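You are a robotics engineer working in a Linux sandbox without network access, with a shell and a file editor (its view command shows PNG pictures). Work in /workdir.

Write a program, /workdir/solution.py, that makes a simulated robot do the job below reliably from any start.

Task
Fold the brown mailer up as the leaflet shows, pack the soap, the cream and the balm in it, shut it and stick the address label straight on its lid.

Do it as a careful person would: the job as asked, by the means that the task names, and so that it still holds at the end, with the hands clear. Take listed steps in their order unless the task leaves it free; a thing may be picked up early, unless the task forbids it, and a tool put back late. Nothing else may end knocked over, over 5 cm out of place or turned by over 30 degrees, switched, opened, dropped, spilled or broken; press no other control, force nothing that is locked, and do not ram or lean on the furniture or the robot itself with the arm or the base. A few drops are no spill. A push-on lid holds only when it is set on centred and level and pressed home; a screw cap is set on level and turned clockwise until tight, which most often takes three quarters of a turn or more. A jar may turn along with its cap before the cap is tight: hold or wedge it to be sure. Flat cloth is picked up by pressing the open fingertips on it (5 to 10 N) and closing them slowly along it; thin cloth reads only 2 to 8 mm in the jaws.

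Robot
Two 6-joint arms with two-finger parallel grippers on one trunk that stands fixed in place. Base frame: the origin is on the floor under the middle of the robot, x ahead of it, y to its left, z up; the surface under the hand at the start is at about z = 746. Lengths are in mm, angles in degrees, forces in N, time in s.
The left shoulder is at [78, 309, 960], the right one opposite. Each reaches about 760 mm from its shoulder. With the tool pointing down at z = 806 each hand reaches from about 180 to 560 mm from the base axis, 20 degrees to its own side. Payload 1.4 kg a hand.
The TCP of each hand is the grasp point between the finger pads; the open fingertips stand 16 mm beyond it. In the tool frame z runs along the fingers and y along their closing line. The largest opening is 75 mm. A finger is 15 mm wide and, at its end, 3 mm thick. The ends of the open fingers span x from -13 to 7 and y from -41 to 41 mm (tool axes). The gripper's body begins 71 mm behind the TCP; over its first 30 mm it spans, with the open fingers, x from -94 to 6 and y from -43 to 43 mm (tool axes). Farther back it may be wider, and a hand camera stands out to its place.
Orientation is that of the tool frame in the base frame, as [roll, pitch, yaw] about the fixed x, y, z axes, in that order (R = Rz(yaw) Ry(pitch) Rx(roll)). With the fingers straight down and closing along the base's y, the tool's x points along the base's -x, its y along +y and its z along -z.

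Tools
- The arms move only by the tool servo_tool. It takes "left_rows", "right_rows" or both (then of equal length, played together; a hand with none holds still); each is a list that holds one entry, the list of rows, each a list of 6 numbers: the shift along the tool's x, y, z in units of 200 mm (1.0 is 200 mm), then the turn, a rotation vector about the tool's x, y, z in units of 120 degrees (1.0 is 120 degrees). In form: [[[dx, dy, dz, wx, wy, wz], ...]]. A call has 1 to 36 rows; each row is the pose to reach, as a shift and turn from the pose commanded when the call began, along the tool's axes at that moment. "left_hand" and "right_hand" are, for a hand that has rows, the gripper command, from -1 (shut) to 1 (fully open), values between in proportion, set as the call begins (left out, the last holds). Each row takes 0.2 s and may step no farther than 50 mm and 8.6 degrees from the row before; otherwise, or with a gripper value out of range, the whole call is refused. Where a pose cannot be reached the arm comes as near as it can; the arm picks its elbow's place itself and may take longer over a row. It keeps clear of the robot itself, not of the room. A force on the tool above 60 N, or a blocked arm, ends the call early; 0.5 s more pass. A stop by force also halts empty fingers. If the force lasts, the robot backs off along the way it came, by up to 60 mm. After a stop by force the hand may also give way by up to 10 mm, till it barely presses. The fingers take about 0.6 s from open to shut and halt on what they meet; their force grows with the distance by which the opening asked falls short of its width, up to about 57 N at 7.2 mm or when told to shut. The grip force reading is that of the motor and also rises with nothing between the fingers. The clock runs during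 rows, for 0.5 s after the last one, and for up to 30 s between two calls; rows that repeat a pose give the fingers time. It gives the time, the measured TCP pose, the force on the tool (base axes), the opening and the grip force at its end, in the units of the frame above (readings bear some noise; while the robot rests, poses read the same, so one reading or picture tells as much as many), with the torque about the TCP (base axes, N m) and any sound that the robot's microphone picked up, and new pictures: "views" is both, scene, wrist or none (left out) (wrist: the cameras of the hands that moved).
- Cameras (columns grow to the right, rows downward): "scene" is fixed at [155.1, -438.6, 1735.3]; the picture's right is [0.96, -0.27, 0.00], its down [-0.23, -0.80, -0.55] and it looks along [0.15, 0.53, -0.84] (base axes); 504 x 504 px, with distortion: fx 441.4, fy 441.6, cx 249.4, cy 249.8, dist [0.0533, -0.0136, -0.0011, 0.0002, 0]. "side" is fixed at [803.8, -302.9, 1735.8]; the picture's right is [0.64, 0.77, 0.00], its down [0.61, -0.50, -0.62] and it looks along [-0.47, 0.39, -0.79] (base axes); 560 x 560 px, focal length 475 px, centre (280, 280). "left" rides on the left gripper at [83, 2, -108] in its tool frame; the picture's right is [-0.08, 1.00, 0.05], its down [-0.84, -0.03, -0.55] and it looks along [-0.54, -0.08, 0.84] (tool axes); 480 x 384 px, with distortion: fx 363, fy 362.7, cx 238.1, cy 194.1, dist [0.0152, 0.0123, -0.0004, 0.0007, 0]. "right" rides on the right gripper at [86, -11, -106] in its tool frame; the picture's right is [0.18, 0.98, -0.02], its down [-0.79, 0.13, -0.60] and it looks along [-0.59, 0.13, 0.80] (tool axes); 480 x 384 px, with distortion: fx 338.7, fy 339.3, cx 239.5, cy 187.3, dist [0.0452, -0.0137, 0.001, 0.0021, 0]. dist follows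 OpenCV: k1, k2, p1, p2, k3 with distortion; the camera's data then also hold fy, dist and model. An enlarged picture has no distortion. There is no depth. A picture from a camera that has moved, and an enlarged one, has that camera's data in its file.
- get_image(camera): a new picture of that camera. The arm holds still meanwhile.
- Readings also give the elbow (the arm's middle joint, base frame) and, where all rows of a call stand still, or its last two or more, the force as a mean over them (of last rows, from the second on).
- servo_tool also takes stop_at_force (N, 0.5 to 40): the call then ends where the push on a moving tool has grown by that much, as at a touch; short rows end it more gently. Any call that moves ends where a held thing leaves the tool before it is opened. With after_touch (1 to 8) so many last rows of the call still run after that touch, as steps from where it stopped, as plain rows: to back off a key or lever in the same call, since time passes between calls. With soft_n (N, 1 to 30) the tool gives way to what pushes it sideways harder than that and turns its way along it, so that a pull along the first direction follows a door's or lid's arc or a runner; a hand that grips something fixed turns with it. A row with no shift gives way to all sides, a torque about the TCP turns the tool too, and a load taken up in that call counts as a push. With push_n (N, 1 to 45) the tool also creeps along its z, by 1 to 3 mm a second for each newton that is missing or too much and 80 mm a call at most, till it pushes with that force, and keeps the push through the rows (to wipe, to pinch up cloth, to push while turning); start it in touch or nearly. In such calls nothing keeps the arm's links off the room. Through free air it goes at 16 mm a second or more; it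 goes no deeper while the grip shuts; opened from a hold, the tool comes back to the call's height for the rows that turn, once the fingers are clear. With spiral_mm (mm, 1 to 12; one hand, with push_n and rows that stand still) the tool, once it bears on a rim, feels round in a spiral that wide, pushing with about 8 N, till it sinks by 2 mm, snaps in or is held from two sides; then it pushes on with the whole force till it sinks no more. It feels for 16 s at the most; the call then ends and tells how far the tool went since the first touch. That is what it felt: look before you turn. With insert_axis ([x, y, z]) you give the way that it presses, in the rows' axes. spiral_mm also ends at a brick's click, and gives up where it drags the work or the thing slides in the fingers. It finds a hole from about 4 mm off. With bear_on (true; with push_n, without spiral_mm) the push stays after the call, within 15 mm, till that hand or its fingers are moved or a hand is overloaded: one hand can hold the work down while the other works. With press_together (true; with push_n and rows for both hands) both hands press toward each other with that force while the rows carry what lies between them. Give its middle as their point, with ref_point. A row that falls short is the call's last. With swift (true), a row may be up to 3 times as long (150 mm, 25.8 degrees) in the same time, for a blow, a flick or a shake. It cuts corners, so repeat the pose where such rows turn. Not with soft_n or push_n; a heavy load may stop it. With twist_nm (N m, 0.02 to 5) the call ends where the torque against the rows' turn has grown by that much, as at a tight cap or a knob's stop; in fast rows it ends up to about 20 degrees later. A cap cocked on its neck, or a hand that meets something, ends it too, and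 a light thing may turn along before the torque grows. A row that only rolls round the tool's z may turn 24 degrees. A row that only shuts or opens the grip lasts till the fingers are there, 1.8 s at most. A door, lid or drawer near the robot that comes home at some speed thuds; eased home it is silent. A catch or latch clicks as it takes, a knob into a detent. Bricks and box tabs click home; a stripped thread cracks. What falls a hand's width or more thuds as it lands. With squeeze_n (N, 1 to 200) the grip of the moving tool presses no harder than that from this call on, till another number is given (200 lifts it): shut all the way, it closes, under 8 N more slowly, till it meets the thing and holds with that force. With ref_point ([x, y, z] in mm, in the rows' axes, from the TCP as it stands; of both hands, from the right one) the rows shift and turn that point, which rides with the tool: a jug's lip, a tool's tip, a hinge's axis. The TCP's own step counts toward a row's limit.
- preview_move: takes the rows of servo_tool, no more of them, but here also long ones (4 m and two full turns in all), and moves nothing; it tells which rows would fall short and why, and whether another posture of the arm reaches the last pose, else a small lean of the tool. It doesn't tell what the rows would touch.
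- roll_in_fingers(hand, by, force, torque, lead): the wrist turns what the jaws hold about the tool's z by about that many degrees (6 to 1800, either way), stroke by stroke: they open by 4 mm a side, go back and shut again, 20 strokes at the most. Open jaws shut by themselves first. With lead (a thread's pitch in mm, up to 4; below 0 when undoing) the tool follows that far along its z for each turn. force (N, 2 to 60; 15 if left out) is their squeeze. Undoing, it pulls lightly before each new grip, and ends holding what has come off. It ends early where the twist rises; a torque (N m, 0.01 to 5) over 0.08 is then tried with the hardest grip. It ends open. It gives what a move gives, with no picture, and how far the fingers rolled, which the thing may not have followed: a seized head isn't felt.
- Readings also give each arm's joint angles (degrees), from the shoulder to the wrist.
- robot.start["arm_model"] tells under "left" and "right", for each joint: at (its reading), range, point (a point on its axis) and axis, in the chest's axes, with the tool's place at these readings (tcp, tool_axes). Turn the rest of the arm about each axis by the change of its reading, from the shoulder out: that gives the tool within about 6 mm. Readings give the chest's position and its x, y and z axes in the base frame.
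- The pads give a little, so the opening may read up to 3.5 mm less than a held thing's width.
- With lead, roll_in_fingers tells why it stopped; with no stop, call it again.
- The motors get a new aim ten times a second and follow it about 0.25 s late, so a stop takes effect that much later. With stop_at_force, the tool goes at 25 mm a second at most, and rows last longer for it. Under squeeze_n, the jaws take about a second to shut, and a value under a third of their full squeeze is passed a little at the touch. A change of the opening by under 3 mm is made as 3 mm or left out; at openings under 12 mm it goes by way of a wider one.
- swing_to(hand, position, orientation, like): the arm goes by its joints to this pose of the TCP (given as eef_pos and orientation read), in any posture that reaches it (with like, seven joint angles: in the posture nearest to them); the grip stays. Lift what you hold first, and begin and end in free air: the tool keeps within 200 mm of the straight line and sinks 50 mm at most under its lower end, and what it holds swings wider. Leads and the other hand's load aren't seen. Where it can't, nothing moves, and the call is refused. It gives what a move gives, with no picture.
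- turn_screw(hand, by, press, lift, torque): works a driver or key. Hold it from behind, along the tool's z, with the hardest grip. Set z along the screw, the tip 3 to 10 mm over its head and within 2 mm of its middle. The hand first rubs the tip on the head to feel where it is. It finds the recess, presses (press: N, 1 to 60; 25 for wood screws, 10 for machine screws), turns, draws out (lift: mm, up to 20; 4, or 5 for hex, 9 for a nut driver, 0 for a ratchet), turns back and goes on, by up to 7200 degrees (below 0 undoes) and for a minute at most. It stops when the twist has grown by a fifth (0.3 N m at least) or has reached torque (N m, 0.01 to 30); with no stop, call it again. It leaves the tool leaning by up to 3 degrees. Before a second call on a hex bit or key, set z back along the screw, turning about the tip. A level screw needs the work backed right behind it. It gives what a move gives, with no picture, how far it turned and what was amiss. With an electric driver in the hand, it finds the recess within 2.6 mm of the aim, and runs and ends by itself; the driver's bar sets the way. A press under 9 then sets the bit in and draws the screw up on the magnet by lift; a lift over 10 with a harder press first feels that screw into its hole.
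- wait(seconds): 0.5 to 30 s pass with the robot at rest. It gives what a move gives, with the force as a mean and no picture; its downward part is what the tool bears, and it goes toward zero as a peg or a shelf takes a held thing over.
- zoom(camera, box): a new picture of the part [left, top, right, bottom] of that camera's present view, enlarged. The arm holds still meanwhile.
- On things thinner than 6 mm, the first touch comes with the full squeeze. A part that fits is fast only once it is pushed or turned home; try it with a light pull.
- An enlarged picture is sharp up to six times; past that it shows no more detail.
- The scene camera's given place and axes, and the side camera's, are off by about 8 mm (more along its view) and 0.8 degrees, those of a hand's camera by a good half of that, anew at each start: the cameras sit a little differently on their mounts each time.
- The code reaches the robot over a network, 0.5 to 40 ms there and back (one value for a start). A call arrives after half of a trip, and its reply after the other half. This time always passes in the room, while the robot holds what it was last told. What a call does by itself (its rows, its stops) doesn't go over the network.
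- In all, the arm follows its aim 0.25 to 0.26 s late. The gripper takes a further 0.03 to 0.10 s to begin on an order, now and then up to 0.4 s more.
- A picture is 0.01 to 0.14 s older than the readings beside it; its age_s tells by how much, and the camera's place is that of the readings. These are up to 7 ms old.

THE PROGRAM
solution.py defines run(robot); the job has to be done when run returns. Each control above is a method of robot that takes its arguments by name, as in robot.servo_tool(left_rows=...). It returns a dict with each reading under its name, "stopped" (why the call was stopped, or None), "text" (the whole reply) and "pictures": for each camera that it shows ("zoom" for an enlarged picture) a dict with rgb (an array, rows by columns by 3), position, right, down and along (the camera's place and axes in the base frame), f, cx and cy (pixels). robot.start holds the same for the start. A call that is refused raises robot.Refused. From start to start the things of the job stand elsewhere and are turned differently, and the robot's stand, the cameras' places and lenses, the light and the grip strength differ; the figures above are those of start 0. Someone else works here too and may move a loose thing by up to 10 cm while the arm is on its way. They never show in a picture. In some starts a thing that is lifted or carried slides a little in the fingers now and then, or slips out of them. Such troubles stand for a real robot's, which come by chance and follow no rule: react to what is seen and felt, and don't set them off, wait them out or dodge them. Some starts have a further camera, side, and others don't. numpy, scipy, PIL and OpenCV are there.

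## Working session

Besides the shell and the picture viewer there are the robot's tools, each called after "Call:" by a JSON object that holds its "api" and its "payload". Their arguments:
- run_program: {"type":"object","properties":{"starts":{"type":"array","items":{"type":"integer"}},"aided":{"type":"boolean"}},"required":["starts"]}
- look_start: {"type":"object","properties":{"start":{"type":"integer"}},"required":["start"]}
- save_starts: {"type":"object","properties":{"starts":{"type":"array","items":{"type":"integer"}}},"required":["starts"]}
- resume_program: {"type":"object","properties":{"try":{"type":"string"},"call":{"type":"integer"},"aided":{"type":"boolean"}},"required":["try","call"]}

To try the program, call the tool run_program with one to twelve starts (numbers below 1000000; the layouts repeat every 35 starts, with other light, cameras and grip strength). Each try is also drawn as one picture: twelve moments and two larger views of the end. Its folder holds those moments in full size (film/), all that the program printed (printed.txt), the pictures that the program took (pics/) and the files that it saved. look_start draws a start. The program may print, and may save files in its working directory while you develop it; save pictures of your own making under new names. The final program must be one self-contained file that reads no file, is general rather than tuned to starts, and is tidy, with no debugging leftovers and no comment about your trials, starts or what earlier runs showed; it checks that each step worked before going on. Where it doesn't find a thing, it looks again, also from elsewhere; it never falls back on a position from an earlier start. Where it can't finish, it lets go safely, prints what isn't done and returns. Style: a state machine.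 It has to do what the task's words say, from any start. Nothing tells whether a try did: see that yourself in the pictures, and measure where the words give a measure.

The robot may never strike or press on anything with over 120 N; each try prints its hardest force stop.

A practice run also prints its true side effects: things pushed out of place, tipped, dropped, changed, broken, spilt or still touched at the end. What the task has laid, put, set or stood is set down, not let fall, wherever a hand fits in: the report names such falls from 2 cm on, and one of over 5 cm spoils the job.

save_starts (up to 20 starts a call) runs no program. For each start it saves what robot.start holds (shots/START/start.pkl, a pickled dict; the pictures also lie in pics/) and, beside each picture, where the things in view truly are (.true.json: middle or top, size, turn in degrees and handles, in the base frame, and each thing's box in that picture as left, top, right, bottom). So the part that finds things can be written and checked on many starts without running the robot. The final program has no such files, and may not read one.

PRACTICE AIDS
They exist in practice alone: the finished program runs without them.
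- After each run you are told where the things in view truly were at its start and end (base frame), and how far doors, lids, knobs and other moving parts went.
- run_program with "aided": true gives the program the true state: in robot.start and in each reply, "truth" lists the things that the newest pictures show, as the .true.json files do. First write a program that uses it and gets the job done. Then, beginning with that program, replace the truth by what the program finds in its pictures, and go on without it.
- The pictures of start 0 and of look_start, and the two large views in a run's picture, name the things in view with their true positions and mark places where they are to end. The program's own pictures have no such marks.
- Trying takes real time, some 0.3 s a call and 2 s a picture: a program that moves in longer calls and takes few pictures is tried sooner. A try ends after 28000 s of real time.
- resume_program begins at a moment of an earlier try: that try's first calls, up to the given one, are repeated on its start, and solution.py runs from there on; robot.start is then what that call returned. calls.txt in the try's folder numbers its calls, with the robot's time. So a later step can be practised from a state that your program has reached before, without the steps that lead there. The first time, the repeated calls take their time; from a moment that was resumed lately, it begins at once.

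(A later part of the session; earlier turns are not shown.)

```bash
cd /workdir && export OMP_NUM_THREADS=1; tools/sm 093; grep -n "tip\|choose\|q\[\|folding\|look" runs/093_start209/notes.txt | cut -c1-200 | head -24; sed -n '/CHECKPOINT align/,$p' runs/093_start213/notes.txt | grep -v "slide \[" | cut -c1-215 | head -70
```

```text
208 | wing right x4 | lid x4 | label off [ 5.8 -0.7 0.5 0. 0. 0.1 | END rub
209 | align x2 | 113 tip: !the left hand has no room for its move <tip_up> | 123 tip: !the left hand has no room for its move <tip_up> | 133 tip: !the left hand has no room for its move <tip_up> | 143 tip: !the left hand has no room for its move <tip_up> | 153 tip: !the left hand has no room for its move <tip_up> | 163 tip: !the left hand has no room for its move <tip_up> | END tip
210 | 355 pick balm {'heard': 'crack'} | 371 pick soap: !the soap has been moved <> | lid x4 | 561 stick: !a move of the left hand ended early <stick_label,park,go> | stick x2 | label off [-0.8 0.6 2.1 0. 0. -0.1 | END rub
211 | front x2 | wing left x3 | wing right x4 | lid x4 | 579 lost 0.28 | label off [ 0.1 -2.2 0.4 0. 0. 0.6 | END rub
212 | lid x4 | label off [1.8 1.5 1.1 0. 0. 0.1 | END rub
213 | align x2 | 152 prop: !a move of the right hand ended early <raise_back,hold,press> | 166 lost 0.16 | 181 prop: !the left hand has no room for its move <raise_back> | 201 prop: !the left hand has no room for its move <raise_back> | 221 lost 0.27 | st = mark_heights(poses)[:, MARK_PANEL == i].min(1) | return (poses[..., MARK_PANEL, 2, :] * MARKS[..., 0]).sum(-1) | IndexError: too many indices for array: array is 1-dimensional, but 3 were indexed | END prop
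214 | lid x4 | label off [ 7.3 -1.6 1.1 0. 0. 0.7 | END rub
215 | 88 lost 0.12 | align x2 | 347 stow soap: !the soap has slipped out of the fingers <stow> | lid x6 | 556 lost 0.47 | label off [0.8 0.5 1.5 0. 0. 0.8 | END rub
216 | align x2 | lid x4 | label off [ 3.8 0.6 2.8 0. 0. -0.4 | END rub
217 | 165 front: !the left hand has no room for its move <set_front> | front x2 | wing left x3 | wing right x4 | lid x7 | 610 lost 0.18 | label off [-2.3 -1.5 1.2 0. 0. 0.6 | END rub
218 | lid x5 | label off [4. 1. 1.7 0. 0. 0.5 | END rub
219 | lid x5 | label off [4. 2.1 1.2 0. 0. 0.3 | END rub
46:[88 119s] look [-0.1  0.   0. ] 96%/3     1s
48:[88 119s] folding place [ 20.5 385.   90. ]
59:[101 146s] look [10.6 -1.9 -3.6] 97%/3     1s
60:[101 146s] folding place [ 20.5 385.   90. ]
69:[113 171s] look [10.4 -3.2 -3.2] 97%/3     1s
70:[113 171s] folding place [ 20.5 385.   90. ]
71:[113 171s] == CHECKPOINT tip TRUE 
72:[113 171s] folding place [ 20.5 385.   90. ]
73:[113 171s] choose left (5, 65) [0.5 0.  0.  4.1]
74:[113 171s] q[-22  14 141   9  42  -6] margin 34 plate 2 table 64 mate 526 bottom 38 boxes [16, 670, 337, 492, 465, 90, 144, 201, 99]
75:[113 171s] FAILURE the left hand has no room for its move ['state_tip', 'tip_up', 'choose']
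76:[119 180s] == CHECKPOINT tip TRUE 
77:[123 184s] look [ 0.2 -0.   0. ] 96%/3     4s
78:[123 184s] folding place [ 20.5 385.   90. ]
79:[123 184s] choose left (5, 65) [0.5 0.  0.  4.1]
80:[123 184s] q[-22  14 141   9  42  -6] margin 34 plate 2 table 64 mate 526 bottom 38 boxes [16, 670, 337, 492, 465, 90, 144, 201, 99]
81:[123 184s] FAILURE the left hand has no room for its move ['state_tip', 'tip_up', 'choose']
82:[129 196s] == CHECKPOINT tip TRUE 
83:[133 200s] look [-0.2 -0.1 -0. ] 90%/3     4s
84:[133 200s] folding place [ 20.5 385.   90. ]
85:[133 200s] choose left (5, 65) [0.5 0.  0.  4.1]
86:[133 200s] q[-22  14 141   9  42  -6] margin 34 plate 2 table 64 mate 310 bottom 38 boxes [16, 670, 337, 492, 465, 90, 144, 201, 99]
87:[133 200s] FAILURE the left hand has no room for its move ['state_tip', 'tip_up', 'choose']
88:[139 211s] == CHECKPOINT tip TRUE 
[83 115s] == CHECKPOINT align TRUE box[370, 119, 749] yaw16 tilt0
[83 115s] folding place [ 27.7 435.   95. ]
[83 115s] slide left 120/8/180 0.29
[84 120s] slide right 120/8/180 0.29
[98 139s] look [-9.3  2.4  3. ] 96%/3     1s
[98 139s] folding place [ 27.7 435.   95. ]
[98 139s] slide left 120/8/180 0.29
[99 144s] slide right 120/8/180 0.29
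[110 159s] look [-8.2  0.9  2.5] 95%/3     1s
[110 159s] folding place [ 27.7 435.   95. ]
[110 159s] == CHECKPOINT tip TRUE box[446, 89, 749] yaw2 tilt0
[110 159s] folding place [ 27.7 435.   95. ]
[110 159s] choose left (0, 65) [0. 0. 0. 0.]
[110 159s] hold right -90/22/162 0.00
[117 176s] rubbed l at [ -3.7 203.2  49.6] err [-1.7  0.1 -6. ] F [1.6 4.9 2.9] w 50.00 TRUE Linner=19 Ltop=32
[118 178s] rubbed l at [ -3.8 203.2  49.6] err [-1.8  0.1 -6. ] F [-0.3  4.9  2.1] w 50.00 TRUE 
[121 183s] set l at [ -3.7 236.8  -1. ] err [-1.7  0.3 -2.4] F [-1.3 -1.4  4.3] w 49.30 TRUE Linner=6 Ltop=13
[122 184s] wedged l at [ -4.  216.5   1. ] err [-2.  -6.   1.8] F [ 3.3  2.3 -2.1] w 49.70 TRUE 
[123 186s] under l at [ 26.3 183.7  35.5] err [-1.7  2.5 -1.4] F [-4.  -1.   0.4] w 49.70 TRUE Linner=8 Louter=4 Ltop=17
[124 188s] gripped l at [ 28.  190.5  29. ] err [-0.  -5.9  1.1] F [-1.7 -3.  -0.4] w 2.10 TRUE Linner=12 Louter=7 Ltop=20
[124 188s] hold right -115/44/-126 0.00
[130 199s] swung l at [-46.  193.1  91.4] err [-1.4 -3.3  2.2] F [ 3.5 -1.2 -0.7] w 2.10 TRUE Lfront ear=-2 Rfront ear=-2 Router=3 box[413, 90, 804] yaw3 tilt64 front=62
[135 212s] hold right -90/22/162 0.00
[140 221s] released l at [ -3.6 245.5  97.3] err [ 0.1 -0.7  1. ] F [ 1.3 -0.5 -0.2] w 30.10 TRUE Lfront ear=0 Linner=7 Louter=4 Ltop=14 Rfront ear=0 box[439, 94, 769] yaw24 tilt21 front=21
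[145 226s] look [-2.9  7.8  0.1] 94%/3  bottom 21(99) Ltop 19(2)   2s
[145 226s] == CHECKPOINT prop TRUE box[440, 94, 769] yaw24 tilt21
[145 226s] plan left ['87/66/-162', '87/66/-162', '93/77/-162', '81/77/-162', '74/66/-162', '74/66/-162', '74/66/-162'] [0.  0.  0.4 0.7 0.6 0.4 0.3]
[146 234s] hold right -131/44/-72 0.12
[151 245s] !! {'stopped': 'stopped in row 6 (right hand): the arm was blocked; the commanded pose is now the measured one'}
[152 246s] FAILURE a move of the right hand ended early ['state_prop', 'raise_back', 'hold', 'press', 'play']
[155 247s] search left 3 [-8.5 12. ] [10  0]
[162 263s] == CHECKPOINT prop TRUE Louter=0 box[466, 227, 757] yaw34 tilt8 front=26
[166 266s] lost 0.16
[170 271s] sought [445.4 231.7] 33.11
[174 280s] look [ 24.5 124.1  10.2] 84%/3  bottom -0(99) front 31(80) back 9(99) Ltop 66(0) Linner -54(8) Rtop 58(2) Rinner 74(3) RfrontE 118(5) WRONG front 31/18 WRONG Ltop 66/13 WRONG RfrontE 118/0 WRONG Linner -5
[174 280s] hold right 180/22/180 0.00
[181 294s] look [ 4.6 20.1 -2.9] 91%/3  bottom 20(99) front -0(76) Rtop -14(9) Rinner 15(24) WRONG RfrontE 121/0 WRONG Rtop -14/0 WRONG Rinner 15/0 WRONG Linner -53/6 WRONG Ltop 66/13  3s
[181 294s] no room at 3 1.82 1.82
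[181 294s] FAILURE the left hand has no room for its move ['state_prop', 'raise_back', 'plan']
[190 311s] == CHECKPOINT prop TRUE box[470, 246, 758] yaw30 tilt9
[194 316s] look [ 1.6  0.7 -0.2] 59%/3 UNSOUND bottom 1(99) front 27(8) Louter 9(50) Ltop 49(14) Router 108(4) Rtop -23(3) Rwing 64(15) WRONG RfrontE 117/0 WRONG front 27/17 WRONG Linner -52/6 WRONG Router 108/0 WRO
[194 316s] hold right -147/44/-54 0.20
[201 335s] look [-7.5  3.4  0. ] 89%/3 UNSOUND bottom 21(99) front -0(62) Louter 2(59) Ltop 59(7) Router 3(44) Rtop -15(50) RfrontE 123(11) Rwing 1(12) WRONG RfrontE 123/0 WRONG Rtop -15/0 WRONG Rinner 17/0 WRONG Li
[201 335s] no room at 3 1.82 1.82
[201 335s] FAILURE the left hand has no room for its move ['state_prop', 'raise_back', 'plan']
[208 349s] search right 3 [-3.4 12. ] [10  0]
[210 358s] == CHECKPOINT prop TRUE box[468, 247, 758] yaw31 tilt9
[214 363s] look [ 2.5 -1.6  0.5] 77%/3 UNSOUND bottom -0(99) front 26(32) back 5(75) Ltop 110(9) Linner -103(26) LfrontE 9(15) RfrontE 18(1) WRONG LfrontE 9/-0 WRONG Ltop 110/13 WRONG Linner -103/6 WRONG front 26/17
[214 363s] hold right -127/33/180 0.00
[221 378s] lost 0.27
[224 383s] sought [464.1 287.6] 28.75
[228 392s] f, "state_" + self.state[0])(*self.state[1:]) | self.raise_back() | self.look("left", "lid", "left wing") | fits.append(Estimate(self.place, angles, self.doubts(), sightings + overviews).fit()) | self.see
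[228 392s] wall 589 cpu 66 mem 639
```

```bash
cd /workdir && export OMP_NUM_THREADS=1; python3 tools/calls.py 093_start213 146 162 right | cut -c1-200; python3 tools/calls.py 093_start213 146 162 left | cut -c1-80; for s in 208 210 211 212 214 215 216 217 218 219; do n=$(grep "raised l" runs/093_start$s/notes.txt | head -1 | sed 's/^\[\([0-9]*\).*/\1/'); echo $s; python3 tools/calls.py 093_start$s $((n-3)) $((n)) right | cut -c1-170; done; grep -h "mem" runs/093*/notes.txt | tr '\n' ' '
```

```text
146 servo r at [-90 -52   1] goal [-89 -53   4] w 0.0 g 45 F [ 2  0 13] -89/23/162 box[439, 93, 772] yaw24 tilt24 front=24  
147 servo r at [-89 -51   6] goal [-89 -53   4] w 0.0 g 44 F [-5 -3  0] -89/23/162 Louter=1 Router=1 box[440, 93, 772] yaw23 tilt23  
148 servo r at [-87 -53  19] goal [-89 -53  18] w 0.0 g 45 F [ 4  3 -2] -90/22/161 box[442, 92, 774] yaw23 tilt18 front=26  
149 servo r at [14 25 31] goal [12 25 25] w 0.0 g 45 F [-2 -1  3] -132/45/-72 Llid wing=3 back=3 box[443, 93, 769] yaw22 tilt21  
150 servo r at [15 25  8] goal [12 25  6] w 0.0 g 44 F [-2 -3 14] -132/45/-72 Llid wing=13 back=31 box[449, 94, 756] yaw21 tilt7  
151 servo r at [28 30 17] goal [12 25  6] w 0.0 g 44 F [-2 -3  3] -134/50/-70 Llid wing=2 back=19 box[445, 90, 759] yaw22 tilt4  stopped in row 6 (right hand): the arm was blocked; the commanded pose
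152 swing r at [29 30 18] goal [28 31 17] w 0.0 g 44 F [0 1 0] -134/50/-69 box[445, 90, 758] yaw22 tilt5  
155 servo r at [31 31 21] goal [28 31 17] w 0.0 g 45 F [1 0 0] -135/51/-69 box[467, 83, 760] yaw26 tilt11  
156 servo r at [31 31 21] goal [28 31 17] w 0.0 g 45 F [0 1 0] -135/51/-69 back=11 box[466, 227, 754] yaw34 tilt5  
157 servo r at [31 31 21] goal [28 31 17] w 0.0 g 45 F [0 0 0] -135/51/-69   
158 servo r at [31 31 21] goal [28 31 17] w 0.0 g 45 F [0 0 0] -135/51/-69   
159 servo r at [28 30 31] goal [28 31 31] w 0.0 g 44 F [ 1  2 -1] -134/50/-69 box[466, 227, 757] yaw34 tilt8  
160 servo r at [28 30 31] goal [28 31 31] w 25.9 g 0 F [1 2 0] -134/50/-69 box[466, 227, 753] yaw34 tilt4  
161 servo r at [-388 -395  210] goal [-385 -395  212] w 25.9 g 0 F [-2  4 -3] 141/4/116 box[466, 227, 757] yaw34 tilt8  
162 servo r at [-388 -395  210] goal [-385 -395  212] w 0.0 g 45 F [-1  1  0] 142/4/116   
146 servo l at [128  80  58] goal [129  78  61] w 0.0 g 44 F [ 0  2 -2] 93/77/-1
147 servo l at [128  80  58] goal [129  78  61] w 0.0 g 44 F [ 0  0 -2] 93/77/-1
148 servo l at [128  80  58] goal [129  78  61] w 0.0 g 44 F [ 1  1 -1] 93/77/-1
149 servo l at [128  80  58] goal [129  78  61] w 0.0 g 44 F [ 1  1 -3] 93/77/-1
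150 servo l at [128  79  50] goal [129  78  61] w 0.0 g 44 F [-1  0 -5] 94/75/-1
151 servo l at [126  80  36] goal [129  78  61] w 0.0 g 44 F [ 0  0 -1] 95/72/-1
152 swing l at [125  80  37] goal [126  79  36] w 0.0 g 44 F [0 0 0] 94/73/-158 
155 servo l at [124  79  39] goal [126  79  36] w 25.9 g 0 F [-1  1  1] 94/73/-1
156 servo l at [-38 391 209] goal [-42 383 211] w 25.9 g 0 F [1 0 1] 176/8/-166 
157 servo l at [-40 391 209] goal [-42 383 211] w 0.0 g 45 F [1 1 0] 178/8/-166 
158 servo l at [-40 390 209] goal [-42 383 211] w 0.0 g 44 F [0 1 1] 178/8/-166 
159 servo l at [-40 390 209] goal [-42 383 211] w 0.0 g 45 F [1 1 0] 178/8/-166 
160 servo l at [-40 390 209] goal [-42 383 211] w 0.0 g 44 F [0 0 0] 178/8/-166 
161 servo l at [-40 390 209] goal [-42 383 211] w 0.0 g 45 F [1 0 0] 178/8/-166 
162 servo l at [-40 390 209] goal [-42 383 211] w 0.0 g 44 F [0 1 1] 178/8/-166 
208
125 servo r at [15 26 31] goal [12 25 25] w 0.0 g 43 F [-1 -1  2] -132/45/-72 Llid wing=4 back=4 box[434, 29, 762] yaw12 tilt20  
126 servo r at [19 26  8] goal [12 25  6] w 0.0 g 43 F [-2 -1 12] -133/46/-71 Llid wing=12 back=33 box[440, 32, 748] yaw11 tilt6  
127 servo r at [13 22 -7] goal [12 25  6] w 0.0 g 42 F [ 2  1 22] -132/45/-71 back=47 box[440, 30, 742] yaw10 tilt0  
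128 servo r at [13 22 -6] goal [12 25  6] w 0.0 g 43 F [ 1  0 22] -133/45/-71 Llid wing=2 back=106 lid=3  
210
134 servo r at [15 25 31] goal [12 25 25] w 0.0 g 43 F [ 0 -2  3] -132/45/-72 Llid wing=11 back=6 box[408, 78, 766] yaw21 tilt20 lid=2  
135 servo r at [17 22  4] goal [12 25  6] w 0.0 g 43 F [ 0  0 11] -133/45/-72 Llid wing=23 back=32 box[412, 78, 750] yaw21 tilt3  
136 servo r at [12 17 -8] goal [12 25  6] w 0.0 g 44 F [ 1  0 21] -134/44/-72 back=37 box[411, 77, 747] yaw21 tilt0  
137 servo r at [11 17 -9] goal [12 25  6] w 0.0 g 44 F [ 1  0 22] -134/44/-72 Llid wing=9 back=99  
211
131 servo r at [15 25 30] goal [12 25 24] w 0.0 g 40 F [-2 -2  2] -132/45/-72 Llid wing=7 back=4 box[384, -1, 780] yaw9 tilt19 lid=0  
132 servo r at [18 23  8] goal [12 25  6] w 0.0 g 41 F [-2 -2 14] -133/45/-72 Llid wing=13 back=30 box[389, -1, 766] yaw8 tilt4  
133 servo r at [13 16 -6] goal [12 25  6] w 0.0 g 41 F [ 0  0 22] -134/44/-72 Router=1 back=40 box[390, -2, 761] yaw7 tilt0  
134 servo r at [13 16 -6] goal [12 25  6] w 0.0 g 40 F [ 0 -1 23] -134/44/-72 Llid wing=1 back=106  
212
134 servo r at [14 25 29] goal [12 25 25] w 0.0 g 37 F [-2 -1  2] -132/45/-72 Llid wing=8 back=5 box[402, -61, 763] yaw2 tilt19  
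135 servo r at [17 22  7] goal [12 25  6] w 0.0 g 38 F [ 0  0 11] -133/45/-72 Llid wing=18 back=29 box[407, -62, 749] yaw1 tilt5  
136 servo r at [10 16 -6] goal [12 25  6] w 0.0 g 38 F [ 2  1 20] -133/43/-72 back=38 box[404, -64, 744] yaw1 tilt0 lid=3  
137 servo r at [10 16 -6] goal [12 25  6] w 0.0 g 38 F [ 3  1 20] -133/43/-72 Llid wing=7 back=102  
214
136 servo r at [16 25 31] goal [12 25 25] w 0.0 g 38 F [1 1 2] -132/45/-72 Llid wing=6 back=3 box[427, 5, 777] yaw10 tilt20  
137 servo r at [19 24  9] goal [12 25  6] w 0.0 g 38 F [-1 -1 12] -133/45/-72 Llid wing=13 back=28 box[433, 5, 764] yaw9 tilt6  
138 servo r at [13 19 -5] goal [12 25  6] w 0.0 g 38 F [ 2  1 21] -134/44/-72 Router=1 back=41 box[433, 3, 757] yaw8 tilt0  
139 servo r at [13 19 -6] goal [12 25  6] w 0.0 g 37 F [ 2  1 20] -134/44/-72 Llid wing=2 back=106 lid=2  
215
143 servo r at [12 26 27] goal [12 25 25] w 0.0 g 41 F [ 0 -1  2] -131/44/-72 Llid wing=2 box[427, -11, 768] yaw9 tilt21  
144 servo r at [13 26  7] goal [12 25  6] w 0.0 g 41 F [-1 -2 14] -132/45/-72 Llid wing=11 back=28 box[433, -10, 756] yaw8 tilt8  
145 servo r at [ 7 25 -7] goal [12 25  6] w 0.0 g 41 F [ 3  1 19] -132/44/-72 back=45 box[433, -11, 748] yaw7 tilt0  
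146 servo r at [ 7 24 -7] goal [12 25  6] w 0.0 g 41 F [ 3  3 20] -132/44/-72 Llid wing=2 back=105 box[433, -12, 748] yaw7 tilt0 lid=2  
216
140 servo r at [13 26 29] goal [12 25 24] w 0.0 g 44 F [-1 -2  4] -131/44/-72 Llid wing=4 back=4 box[428, -10, 763] yaw8 tilt19  
141 servo r at [16 24  5] goal [12 25  6] w 0.0 g 44 F [ 2  2 10] -133/45/-72 Llid wing=10 back=39 box[433, -9, 747] yaw7 tilt2  
142 servo r at [12 20 -4] goal [12 25  6] w 0.0 g 44 F [ 0 -1 20] -133/44/-72 Router=1 back=44 box[434, -9, 745] yaw7 tilt0  
143 servo r at [16 20 -2] goal [12 25  6] w 0.0 g 44 F [ 2  0 21] -134/45/-72 Llid wing=2 back=109 box[437, -10, 745] yaw5 tilt0 lid=2  
217
133 servo r at [15 27 31] goal [12 25 25] w 0.0 g 41 F [-2 -1  4] -132/45/-72 Llid wing=3 back=3 box[416, 2, 762] yaw10 tilt19  
134 servo r at [16 27  9] goal [12 25  6] w 0.0 g 41 F [ 1  2 11] -132/46/-72 Lback ear=8 back=33 box[420, 3, 750] yaw9 tilt6  
135 servo r at [ 7 28 -6] goal [12 25  6] w 0.0 g 42 F [ 3  4 20] -130/44/-72 Lback ear=10 back=47 box[420, 0, 744] yaw8 tilt0  
136 servo r at [ 7 27 -6] goal [12 25  6] w 0.0 g 41 F [ 1  2 21] -131/44/-72 Lback ear=1 back=106 box[420, -1, 744] yaw8 tilt0 lid=2  
218
131 servo r at [16 24 31] goal [12 25 25] w 0.0 g 38 F [1 2 2] -132/45/-72 Llid wing=4 back=5 box[403, -73, 761] yaw0 tilt18  
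132 servo r at [17 26  9] goal [12 25  6] w 0.0 g 38 F [ 0 -2 14] -133/46/-72 Llid wing=8 back=34 box[409, -73, 749] yaw-1 tilt5  
133 servo r at [11 20 -4] goal [12 25  6] w 0.0 g 38 F [ 3  2 19] -132/44/-72 back=45 box[407, -75, 744] yaw-2 tilt0  
134 servo r at [11 20 -3] goal [12 25  6] w 0.0 g 38 F [ 1  1 21] -133/44/-72 Llid wing=-2 back=105 box[407, -77, 744] yaw-3 tilt0  
219
131 servo r at [14 26 28] goal [12 25 24] w 0.0 g 42 F [0 0 4] -131/45/-72 Llid wing=6 back=3 box[394, -101, 761] yaw0 tilt20  
132 servo r at [16 24  9] goal [12 25  6] w 0.0 g 42 F [ 2 -2 13] -133/45/-72 Llid wing=17 back=24 box[399, -102, 749] yaw-1 tilt8  
133 servo r at [ 7 20 -4] goal [12 25  6] w 0.0 g 42 F [ 3  1 20] -132/43/-72 back=35 box[394, -104, 741] yaw-1 tilt0  
134 servo r at [ 7 20 -4] goal [12 25  6] w 0.0 g 42 F [ 2  1 20] -132/43/-72 Llid wing=5 back=101 lid=2  
[544 1042s] wall 1957 cpu 80 mem 490 [165 246s] wall 311 cpu 35 mem 478 [596 1103s] wall 2049 cpu 84 mem 492 [593 1148s] wall 2196 cpu 96 mem 649 [566 1086s] wall 2004 cpu 83 mem 491 [228 392s] wall 589 cpu 66 mem 639 [546 1028s] wall 1906 cpu 80 mem 491 [568 1121s] wall 1983 cpu 81 mem 492 [550 1051s] wall 1935 cpu 84 mem 490 [624 1156s] wall 2214 cpu 114 mem 662 [562 1057s] wall 1968 cpu 84 mem 648 [567 1080s] wall 1996 cpu 85 mem 643 
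```

View /workdir/runs/093_start213/film.png

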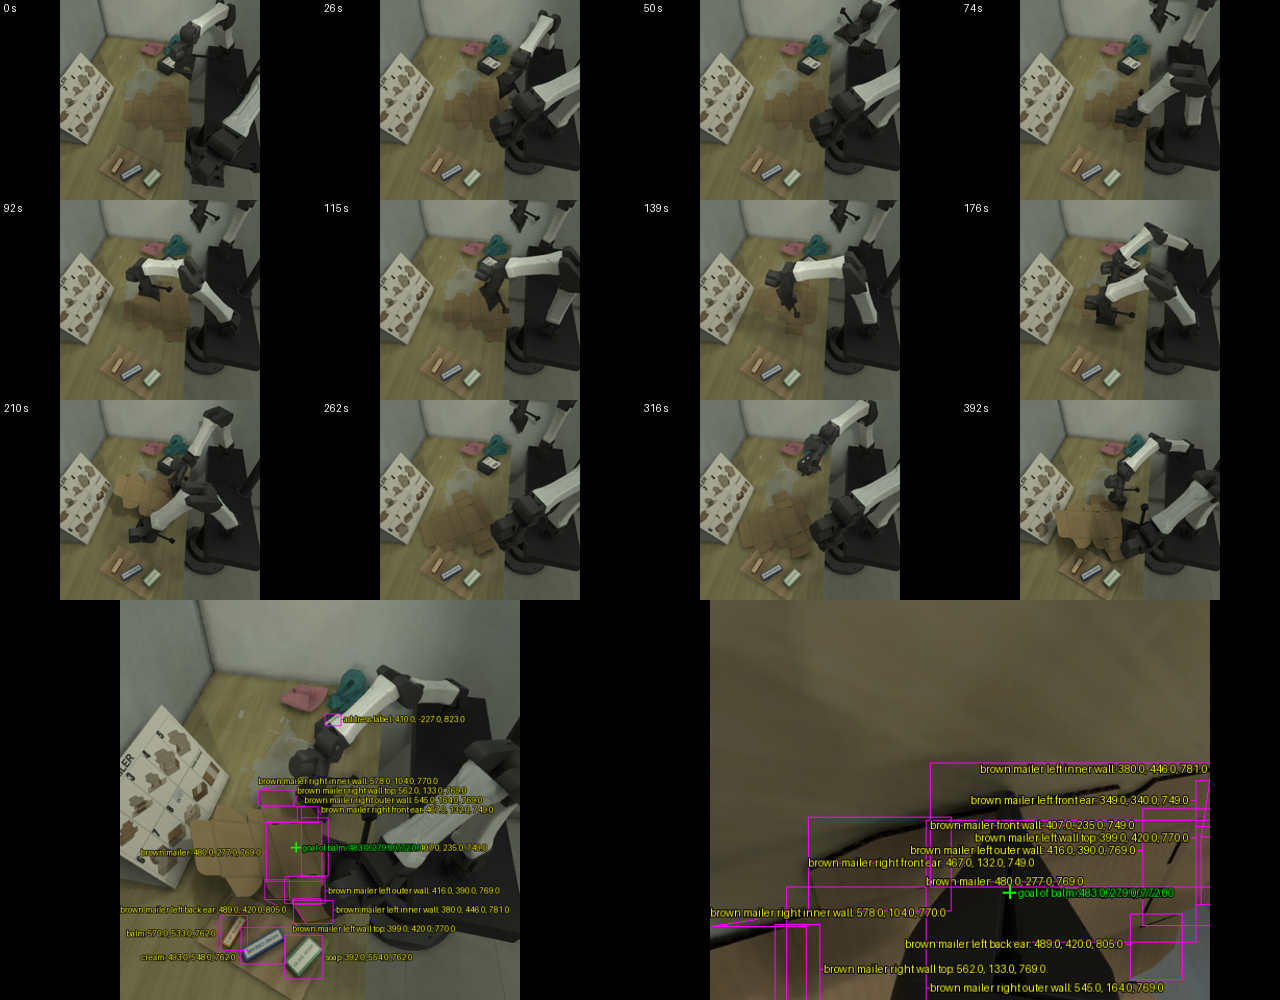

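```bash
cd /workdir && export OMP_NUM_THREADS=1; sed -n '1,/^class Arm/p' src/c_rig.py; cat > /tmp/t3.py <<'EOF'
import sys; sys.path.insert(0,'/workdir/tools')
from data import *
import re
for run in sorted(glob.glob('/workdir/runs/093*'))+['/workdir/runs/089_start206']:
    run=run.split('/')[-1]; L=load(run); job=job_of(run,1)
    rows=[]
    for e in L:
        if e['tool']!='servo_tool': continue
        for h,a in job.arms.items():
            q=e['q'][h][0]; qa=a.chain.solve(e['aim'][h],q)[0]; g=gap(a.chain.links(q)[0],e['aim'][h])
            rows.append((np.linalg.norm(g[:3]),np.linalg.norm(g[3:]),e['n'],h,qa-q,(e['reply']['stopped'] or '')[:70]))
    rows.sort(key=lambda r:-r[0])
    print(run,' | '.join('%d%s %.0fmm %.0fdeg %s'%(r[2],r[3][0],r[0],r[1],np.round(r[4]).astype(int)) for r in [rows[0],max(rows,key=lambda r:r[1])]))
    for r in rows:
        if r[5] and 'left the' not in r[5]: print('    ',r)
    for e in L:
        if 'blocked' in (e['reply'].get('stopped') or '') or '60 N' in (e['reply'].get('stopped') or ''): print('   ',{k:v for k,v in e['reply'].items() if 'stop' in k})
EOF
python3 /tmp/t3.py 2>&1 | cut -c1-330
```

```text
from b_fit import *  # DEV


# ---------------------------------------------------------------- the arms
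# The work frame has the base's axes, with z = 0 on the table top.

TIP = vec(0, 0, 16)
FRICTION = vec(0.15, 0.39, 0.18, 0.14, 0.24, 0.23)
BACKLASH = 0.13
STIFFNESS = vec(78, 78, 74, 14, 14, 11)
# Errors of an arm: joint zeros, joint scales, sag of the wrist, stand, camera mount.
ERROR_MEAN = np.r_[0, 0.6, 0.4, 0, 0, 0, -0.2, 0, -0.4, 0, -0.2, 0, 0.4, 0.1, 0.2, 0.13,
                   0, 0, 0, 0, -0.9, 0, np.zeros(6)]
ERROR_SIGMA = np.r_[1.2, 1.2, 1.2, 2.5, 2.5, 2.5, 0.3, 0.8, 0.6, 0.7, 0.5, 0.2, 0.3, 0.3, 0.1, 0.1,
                    20, 20, 12, 0.4, 0.5, 1.0, 5, 4, 5, 0.4, 0.4, 0.4]
# Half the thickness of the shut fingers along the tool's z.
FINGER_Z, FINGER_HALF = vec(-63, -53, -12, 16), vec(23.3, 23.3, 6.3, 1.9)


class Failure(Exception):
    """A step that cannot be finished."""


def tool_pose(tip, pointing, front):
    """Tool pose with the fingertips at tip, the fingers along pointing and the camera toward front."""
    z = unit(np.asarray(pointing, float))
    y = unit(np.cross(z, front))
    return tip_pose(tip, np.c_[np.cross(y, z), y, z])


def tip_pose(tip, r):
    return frame(r, np.asarray(tip, float) - r @ TIP)


def shifted(t, d):
    return frame(t[:3, :3], t[:3, 3] + d)


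def backed(t, distance):
    return t @ frame(p=(0, 0, -distance))


def reading(reply, hand):
    turn = Rotation.from_euler("xyz", reply[hand + "_orientation"], degrees=True)
    return frame(turn.as_matrix(), reply[hand + "_eef_pos"])


class Arm:
093_start208 128r 202mm 36deg [ 0  8  6 22 -1  4] | 128r 202mm 36deg [ 0  8  6 22 -1  4]
093_start209 91r 21mm 3deg [ 1  1  0  0 -3  1] | 93r 19mm 3deg [ 1  1  0 -1 -3  1]
093_start210 559l 349mm 6deg [-62 -27  25   4  -7 -59] | 136r 201mm 36deg [ 0  8  5 21  0  4]
093_start211 134r 177mm 33deg [ 0  7  5 20 -2  4] | 134r 177mm 33deg [ 0  7  5 20 -2  4]
093_start212 136r 172mm 32deg [ 0  6  5 20 -2  4] | 137r 172mm 33deg [ 0  6  5 21 -2  4]
093_start213 151r 264mm 47deg [ 0 11  6 29  0  6] | 151r 264mm 47deg [ 0 11  6 29  0  6]
     (np.float64(263.9429475885992), np.float64(47.036925349155425), 151, 'right', array([ 0.1, 10.6,  5.5, 29.1,  0.2,  5.5]), 'stopped in row 6 (right hand): the arm was blocked; the commanded pose')
     (np.float64(26.24553143897529), np.float64(5.882311068845111), 151, 'left', array([-0. , -1.3, -0.4, -3.8, -4.9,  2.6]), 'stopped in row 6 (right hand): the arm was blocked; the commanded pose')
    {'stopped': 'stopped in row 6 (right hand): the arm was blocked; the commanded pose is now the measured one', 'stops so far': 1, 'stopped in row 6 (right hand)': 'the arm was blocked; the commanded pose is now the measured one'}
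093_start214 139r 192mm 35deg [ 0  8  5 21 -1  4] | 141r 192mm 35deg [ 0  8  5 21 -1  4]
093_start215 345l 537mm 93deg [ 70   7  23 -32  -3 -23] | 345l 537mm 93deg [ 70   7  23 -32  -3 -23]
093_start216 143r 191mm 35deg [ 0  7  5 22 -2  4] | 143r 191mm 35deg [ 0  7  5 22 -2  4]
093_start217 135r 205mm 38deg [ 0  7  6 24  0  4] | 136r 204mm 38deg [ 0  7  5 24  0  4]
093_start218 134r 178mm 34deg [ 0  6  5 22 -2  4] | 136r 178mm 34deg [ 0  6  5 22 -2  4]
093_start219 134r 161mm 31deg [ 0  6  4 20 -1  4] | 136r 161mm 31deg [ 0  6  4 20 -1  4]
089_start206 115r 195mm 37deg [ 0  7  5 23 -1  4] | 115r 195mm 37deg [ 0  7  5 23 -1  4]
     (np.float64(194.8148052452293), np.float64(36.87114046658648), 115, 'right', array([ 0.3,  7.3,  5.5, 22.9, -1.4,  4.4]), 'stopped in row 3 (right hand): the force on the tool passed its limit ')
     (np.float64(18.289344647482036), np.float64(4.567251240153762), 115, 'left', array([ 0.7, -0.4, -0.5, -0.3, -4.2,  1.5]), 'stopped in row 3 (right hand): the force on the tool passed its limit ')
    {'stopped': 'stopped in row 3 (right hand): the force on the tool passed its limit at 60 N (the readings are from after the stop); the commanded pose is now the measured one', 'stops so far': '1, the hardest at 60 N', 'stopped in row 3 (right hand)': 'the force on the tool passed its limit at 60 N (the readings are from afte
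```

```bash
cd /workdir && export OMP_NUM_THREADS=1; cat > /tmp/t4.py <<'EOF'
import sys; sys.path.insert(0,'/workdir/tools')
from data import *
job=job_of('093_start209',4); self=job; print(job.state,job.place[:2,3],heading_of(job.place), job.arms['left'].errors[16:22], apply(job.obstacles['leaflet'].place,(-100,0,0)),heading_of(job.obstacles['leaflet'].place))
for dx in (0,10,20):
  turned = shifted(turned_for_folding(*self.place[:2, 3]),dx*EX)
  def grasp(lean, angle=0.0, share=0.0, opening=THICK,u=28):
    tipping = blend(self.place, turned, share) @ folded({"bottom": angle})["bottom"] @ inv(self.place)
    return tipping @ fork(self.flap_rim('left', u, 0, 40), 1, opening, 90, lean, depth=24)
  for b in range(-10,25,5):
    print(dx,b,job.strain('left',[grasp(b,0),grasp(b,32),grasp(b,65),grasp(b,22,1)],{},THICK,['left inner'],False),why(job,'left',grasp(b,0),{},THICK)[:50],why(job,'left',grasp(b,22,1),{},THICK)[:50])
  print('leaflet gap',[box_distance(apply(turned,cut_edges(a)[0]),*job.obstacles['leaflet']).min() for a in ({},{'bottom':20})])
for run in ('093_start213','093_start208','093_start219','093_start210'):
  job=next(j for j in (job_of(run,k) for k in range(2,8)) if j.state==('prop',)); self=job; hand='right'; arm=job.arms[hand]
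  turns = self.place[:3, :3] @ LEANINGS[LEANINGS[:, 2, 2] < -0.7]
  for u,v in ((12,25),(0,25),(12,0),(22,25)):
    poses = Stop(apply(self.place, (u, v, 3)), EZ, self.angles).poses(turns)
    force=26*68/(u+56)
    strain = np.max([self.strain(hand, poses, self.shape({"bottom": 0, "front": 27, "back": a}), 0, (), False, -force * EZ) for a in (90,100)], 0)
    centres, radii, _ = body_spheres(self.arms[hand], poses, 0)
    across = (radii - SIGN[hand] * apply(inv(self.place), centres)[..., 1]).max(1)
    lead=np.abs(arm.lead(arm.posture(poses)[0],-force*EZ)).max(1)
    out=[]
    for k in (0,1,3):
      cost = 3 * strain ** 2 + across / 60 + 2 * (1 + poses[:, 2, 2])+k*(lead/20)**2; i=cost.argmin()
      out.append('%s s%.2f ac%.0f lead%.0f'%(lean_of(inv(job.place)@poses[i]),strain[i],across[i],lead[i]))
    print(run[-3:],u,v,' | '.join(out))
EOF
python3 /tmp/t4.py 2>&1 | cut -c1-230
```

```text
('tip',) [395.5  86.8] -3.16076720997783 [  3.8   3.  -12.3  -0.   -1.1   0.1] [760.8 156.5   0. ] 3.0000000000000004
0 -10 [0.  0.  0.8 5. ] q[-17  49  90  50  41 -23] margin 38 plate 126 tab q[-23   9 158 -24  43   9] margin 17 plate -10 tab
0 -5 [0.  0.  0.5 4.8] q[-16  54  83  59  43 -27] margin 29 plate 135 tab q[-23  10 152 -12  42   4] margin 23 plate -7 tabl
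0 0 [0.  0.  0.2 4.5] q[-15  58  75  69  44 -30] margin 19 plate 145 tab q[-22  12 147  -1  42  -1] margin 28 plate -3 tabl
0 5 [0.5 0.  0.  4.1] q[-14  63  66  77  46 -34] margin 11 plate 156 tab q[-22  14 141   9  42  -6] margin 34 plate 2 table
0 10 [4.2 0.  0.  0.6] q[-13  68  57  86  49 -36] margin 2 plate 167 tabl q[-21  17 136  18  43 -10] margin 39 plate 8 table
0 15 [4.8 0.  0.  0. ] q[-12  75  46  96  51 -39] margin -8 plate 179 tab q[-20  20 130  27  44 -15] margin 42 plate 17 tabl
0 20 [5.6 0.  0.  0. ] q[-11  83  31 107  53 -41] margin -19 plate 191 ta q[-19  24 125  35  45 -18] margin 43 plate 27 tabl
leaflet gap [np.float64(54.66371240373644), np.float64(73.81476586664837)]
10 -10 [0.  0.  0.8 4.2] q[-17  49  90  50  41 -23] margin 38 plate 126 tab q[-22  11 156 -24  43  10] margin 19 plate 0 table
10 -5 [0.  0.  0.5 4. ] q[-16  54  83  59  43 -27] margin 29 plate 135 tab q[-22  11 151 -12  42   5] margin 24 plate 3 table
10 0 [0.  0.  0.2 0.7] q[-15  58  75  69  44 -30] margin 19 plate 145 tab q[-21  13 145  -2  42   0] margin 30 plate 7 table
10 5 [0.5 0.  0.  0.3] q[-14  63  66  77  46 -34] margin 11 plate 156 tab q[-21  16 139   8  42  -5] margin 36 plate 12 tabl
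10 10 [4.2 0.  0.  0. ] q[-13  68  57  86  49 -36] margin 2 plate 167 tabl q[-20  19 134  18  43  -9] margin 41 plate 18 tabl
10 15 [4.8 0.  0.  0. ] q[-12  75  46  96  51 -39] margin -8 plate 179 tab q[-19  22 128  27  44 -14] margin 42 plate 26 tabl
10 20 [5.6 0.  0.  0. ] q[-11  83  31 107  53 -41] margin -19 plate 191 ta q[-18  25 122  35  45 -17] margin 43 plate 36 tabl
leaflet gap [np.float64(44.677417056190734), np.float64(63.82847051910255)]
20 -10 [0.  0.  0.8 0.4] q[-17  49  90  50  41 -23] margin 38 plate 126 tab q[-21  12 154 -25  44  11] margin 21 plate 10 tabl
20 -5 [0.  0.  0.5 0.2] q[-16  54  83  59  43 -27] margin 29 plate 135 tab q[-21  13 149 -13  43   6] margin 26 plate 13 tabl
20 0 [0.  0.  0.2 0. ] q[-15  58  75  69  44 -30] margin 19 plate 145 tab q[-21  15 143  -2  42   1] margin 32 plate 17 tabl
20 5 [0.5 0.  0.  0. ] q[-14  63  66  77  46 -34] margin 11 plate 156 tab q[-20  17 137   8  42  -4] margin 38 plate 22 tabl
20 10 [4.2 0.  0.  0. ] q[-13  68  57  86  49 -36] margin 2 plate 167 tabl q[-19  20 132  18  43  -8] margin 41 plate 28 tabl
20 15 [4.8 0.  0.  0. ] q[-12  75  46  96  51 -39] margin -8 plate 179 tab q[-19  23 126  27  44 -13] margin 42 plate 36 tabl
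20 20 [5.6 0.  0.  0. ] q[-11  83  31 107  53 -41] margin -19 plate 191 ta q[-18  27 120  35  45 -17] margin 43 plate 45 tabl
leaflet gap [np.float64(34.691121708644914), np.float64(53.842175171556846)]
213 12 25 -131/44/-72 s0.12 ac70 lead20 | -131/44/-72 s0.12 ac70 lead20 | 169/33/-90 s0.00 ac169 lead11
213 0 25 -131/44/-54 s0.04 ac67 lead25 | -148/33/-72 s0.00 ac99 lead20 | 180/22/-54 s0.37 ac143 lead13
213 12 0 -131/44/-72 s0.18 ac45 lead19 | -131/44/-72 s0.18 ac45 lead19 | -169/33/-72 s0.00 ac100 lead15
213 22 25 -147/44/-90 s0.00 ac87 lead17 | -147/44/-90 s0.00 ac87 lead17 | -169/33/-72 s0.17 ac127 lead13
208 12 25 -131/44/-72 s0.05 ac70 lead17 | -131/44/-72 s0.05 ac70 lead17 | -169/33/-72 s0.00 ac130 lead11
208 0 25 -131/44/-54 s0.04 ac67 lead22 | -148/33/-72 s0.00 ac99 lead16 | -169/33/-90 s0.00 ac132 lead12
208 12 0 -131/44/-72 s0.12 ac45 lead17 | -131/44/-72 s0.12 ac45 lead17 | -169/33/-72 s0.00 ac103 lead12
208 22 25 -147/44/-90 s0.00 ac87 lead15 | -147/44/-90 s0.00 ac87 lead15 | -169/33/-72 s0.08 ac129 lead10
219 12 25 -131/44/-72 s0.00 ac70 lead18 | -148/33/-72 s0.11 ac99 lead13 | -169/33/-90 s0.03 ac135 lead10
219 0 25 -131/44/-90 s0.01 ac70 lead20 | -148/33/-90 s0.16 ac96 lead15 | -169/33/-108 s0.09 ac133 lead11
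219 12 0 -131/44/-72 s0.05 ac45 lead18 | -131/44/-72 s0.05 ac45 lead18 | -169/33/-90 s0.12 ac108 lead10
219 22 25 -147/44/-90 s0.00 ac87 lead15 | -147/44/-90 s0.00 ac87 lead15 | -169/33/-72 s0.00 ac134 lead9
210 12 25 -131/44/-72 s0.06 ac70 lead17 | -131/44/-72 s0.06 ac70 lead17 | -169/33/-90 s0.22 ac129 lead10
210 0 25 -131/44/-54 s0.04 ac67 lead22 | -148/33/-72 s0.00 ac99 lead16 | -169/33/-108 s0.26 ac127 lead12
210 12 0 -131/44/-72 s0.12 ac45 lead17 | -131/44/-72 s0.12 ac45 lead17 | -169/33/-72 s0.00 ac101 lead12
210 22 25 -147/44/-90 s0.00 ac87 lead15 | -147/44/-90 s0.00 ac87 lead15 | -169/33/-72 s0.10 ac128 lead10
```

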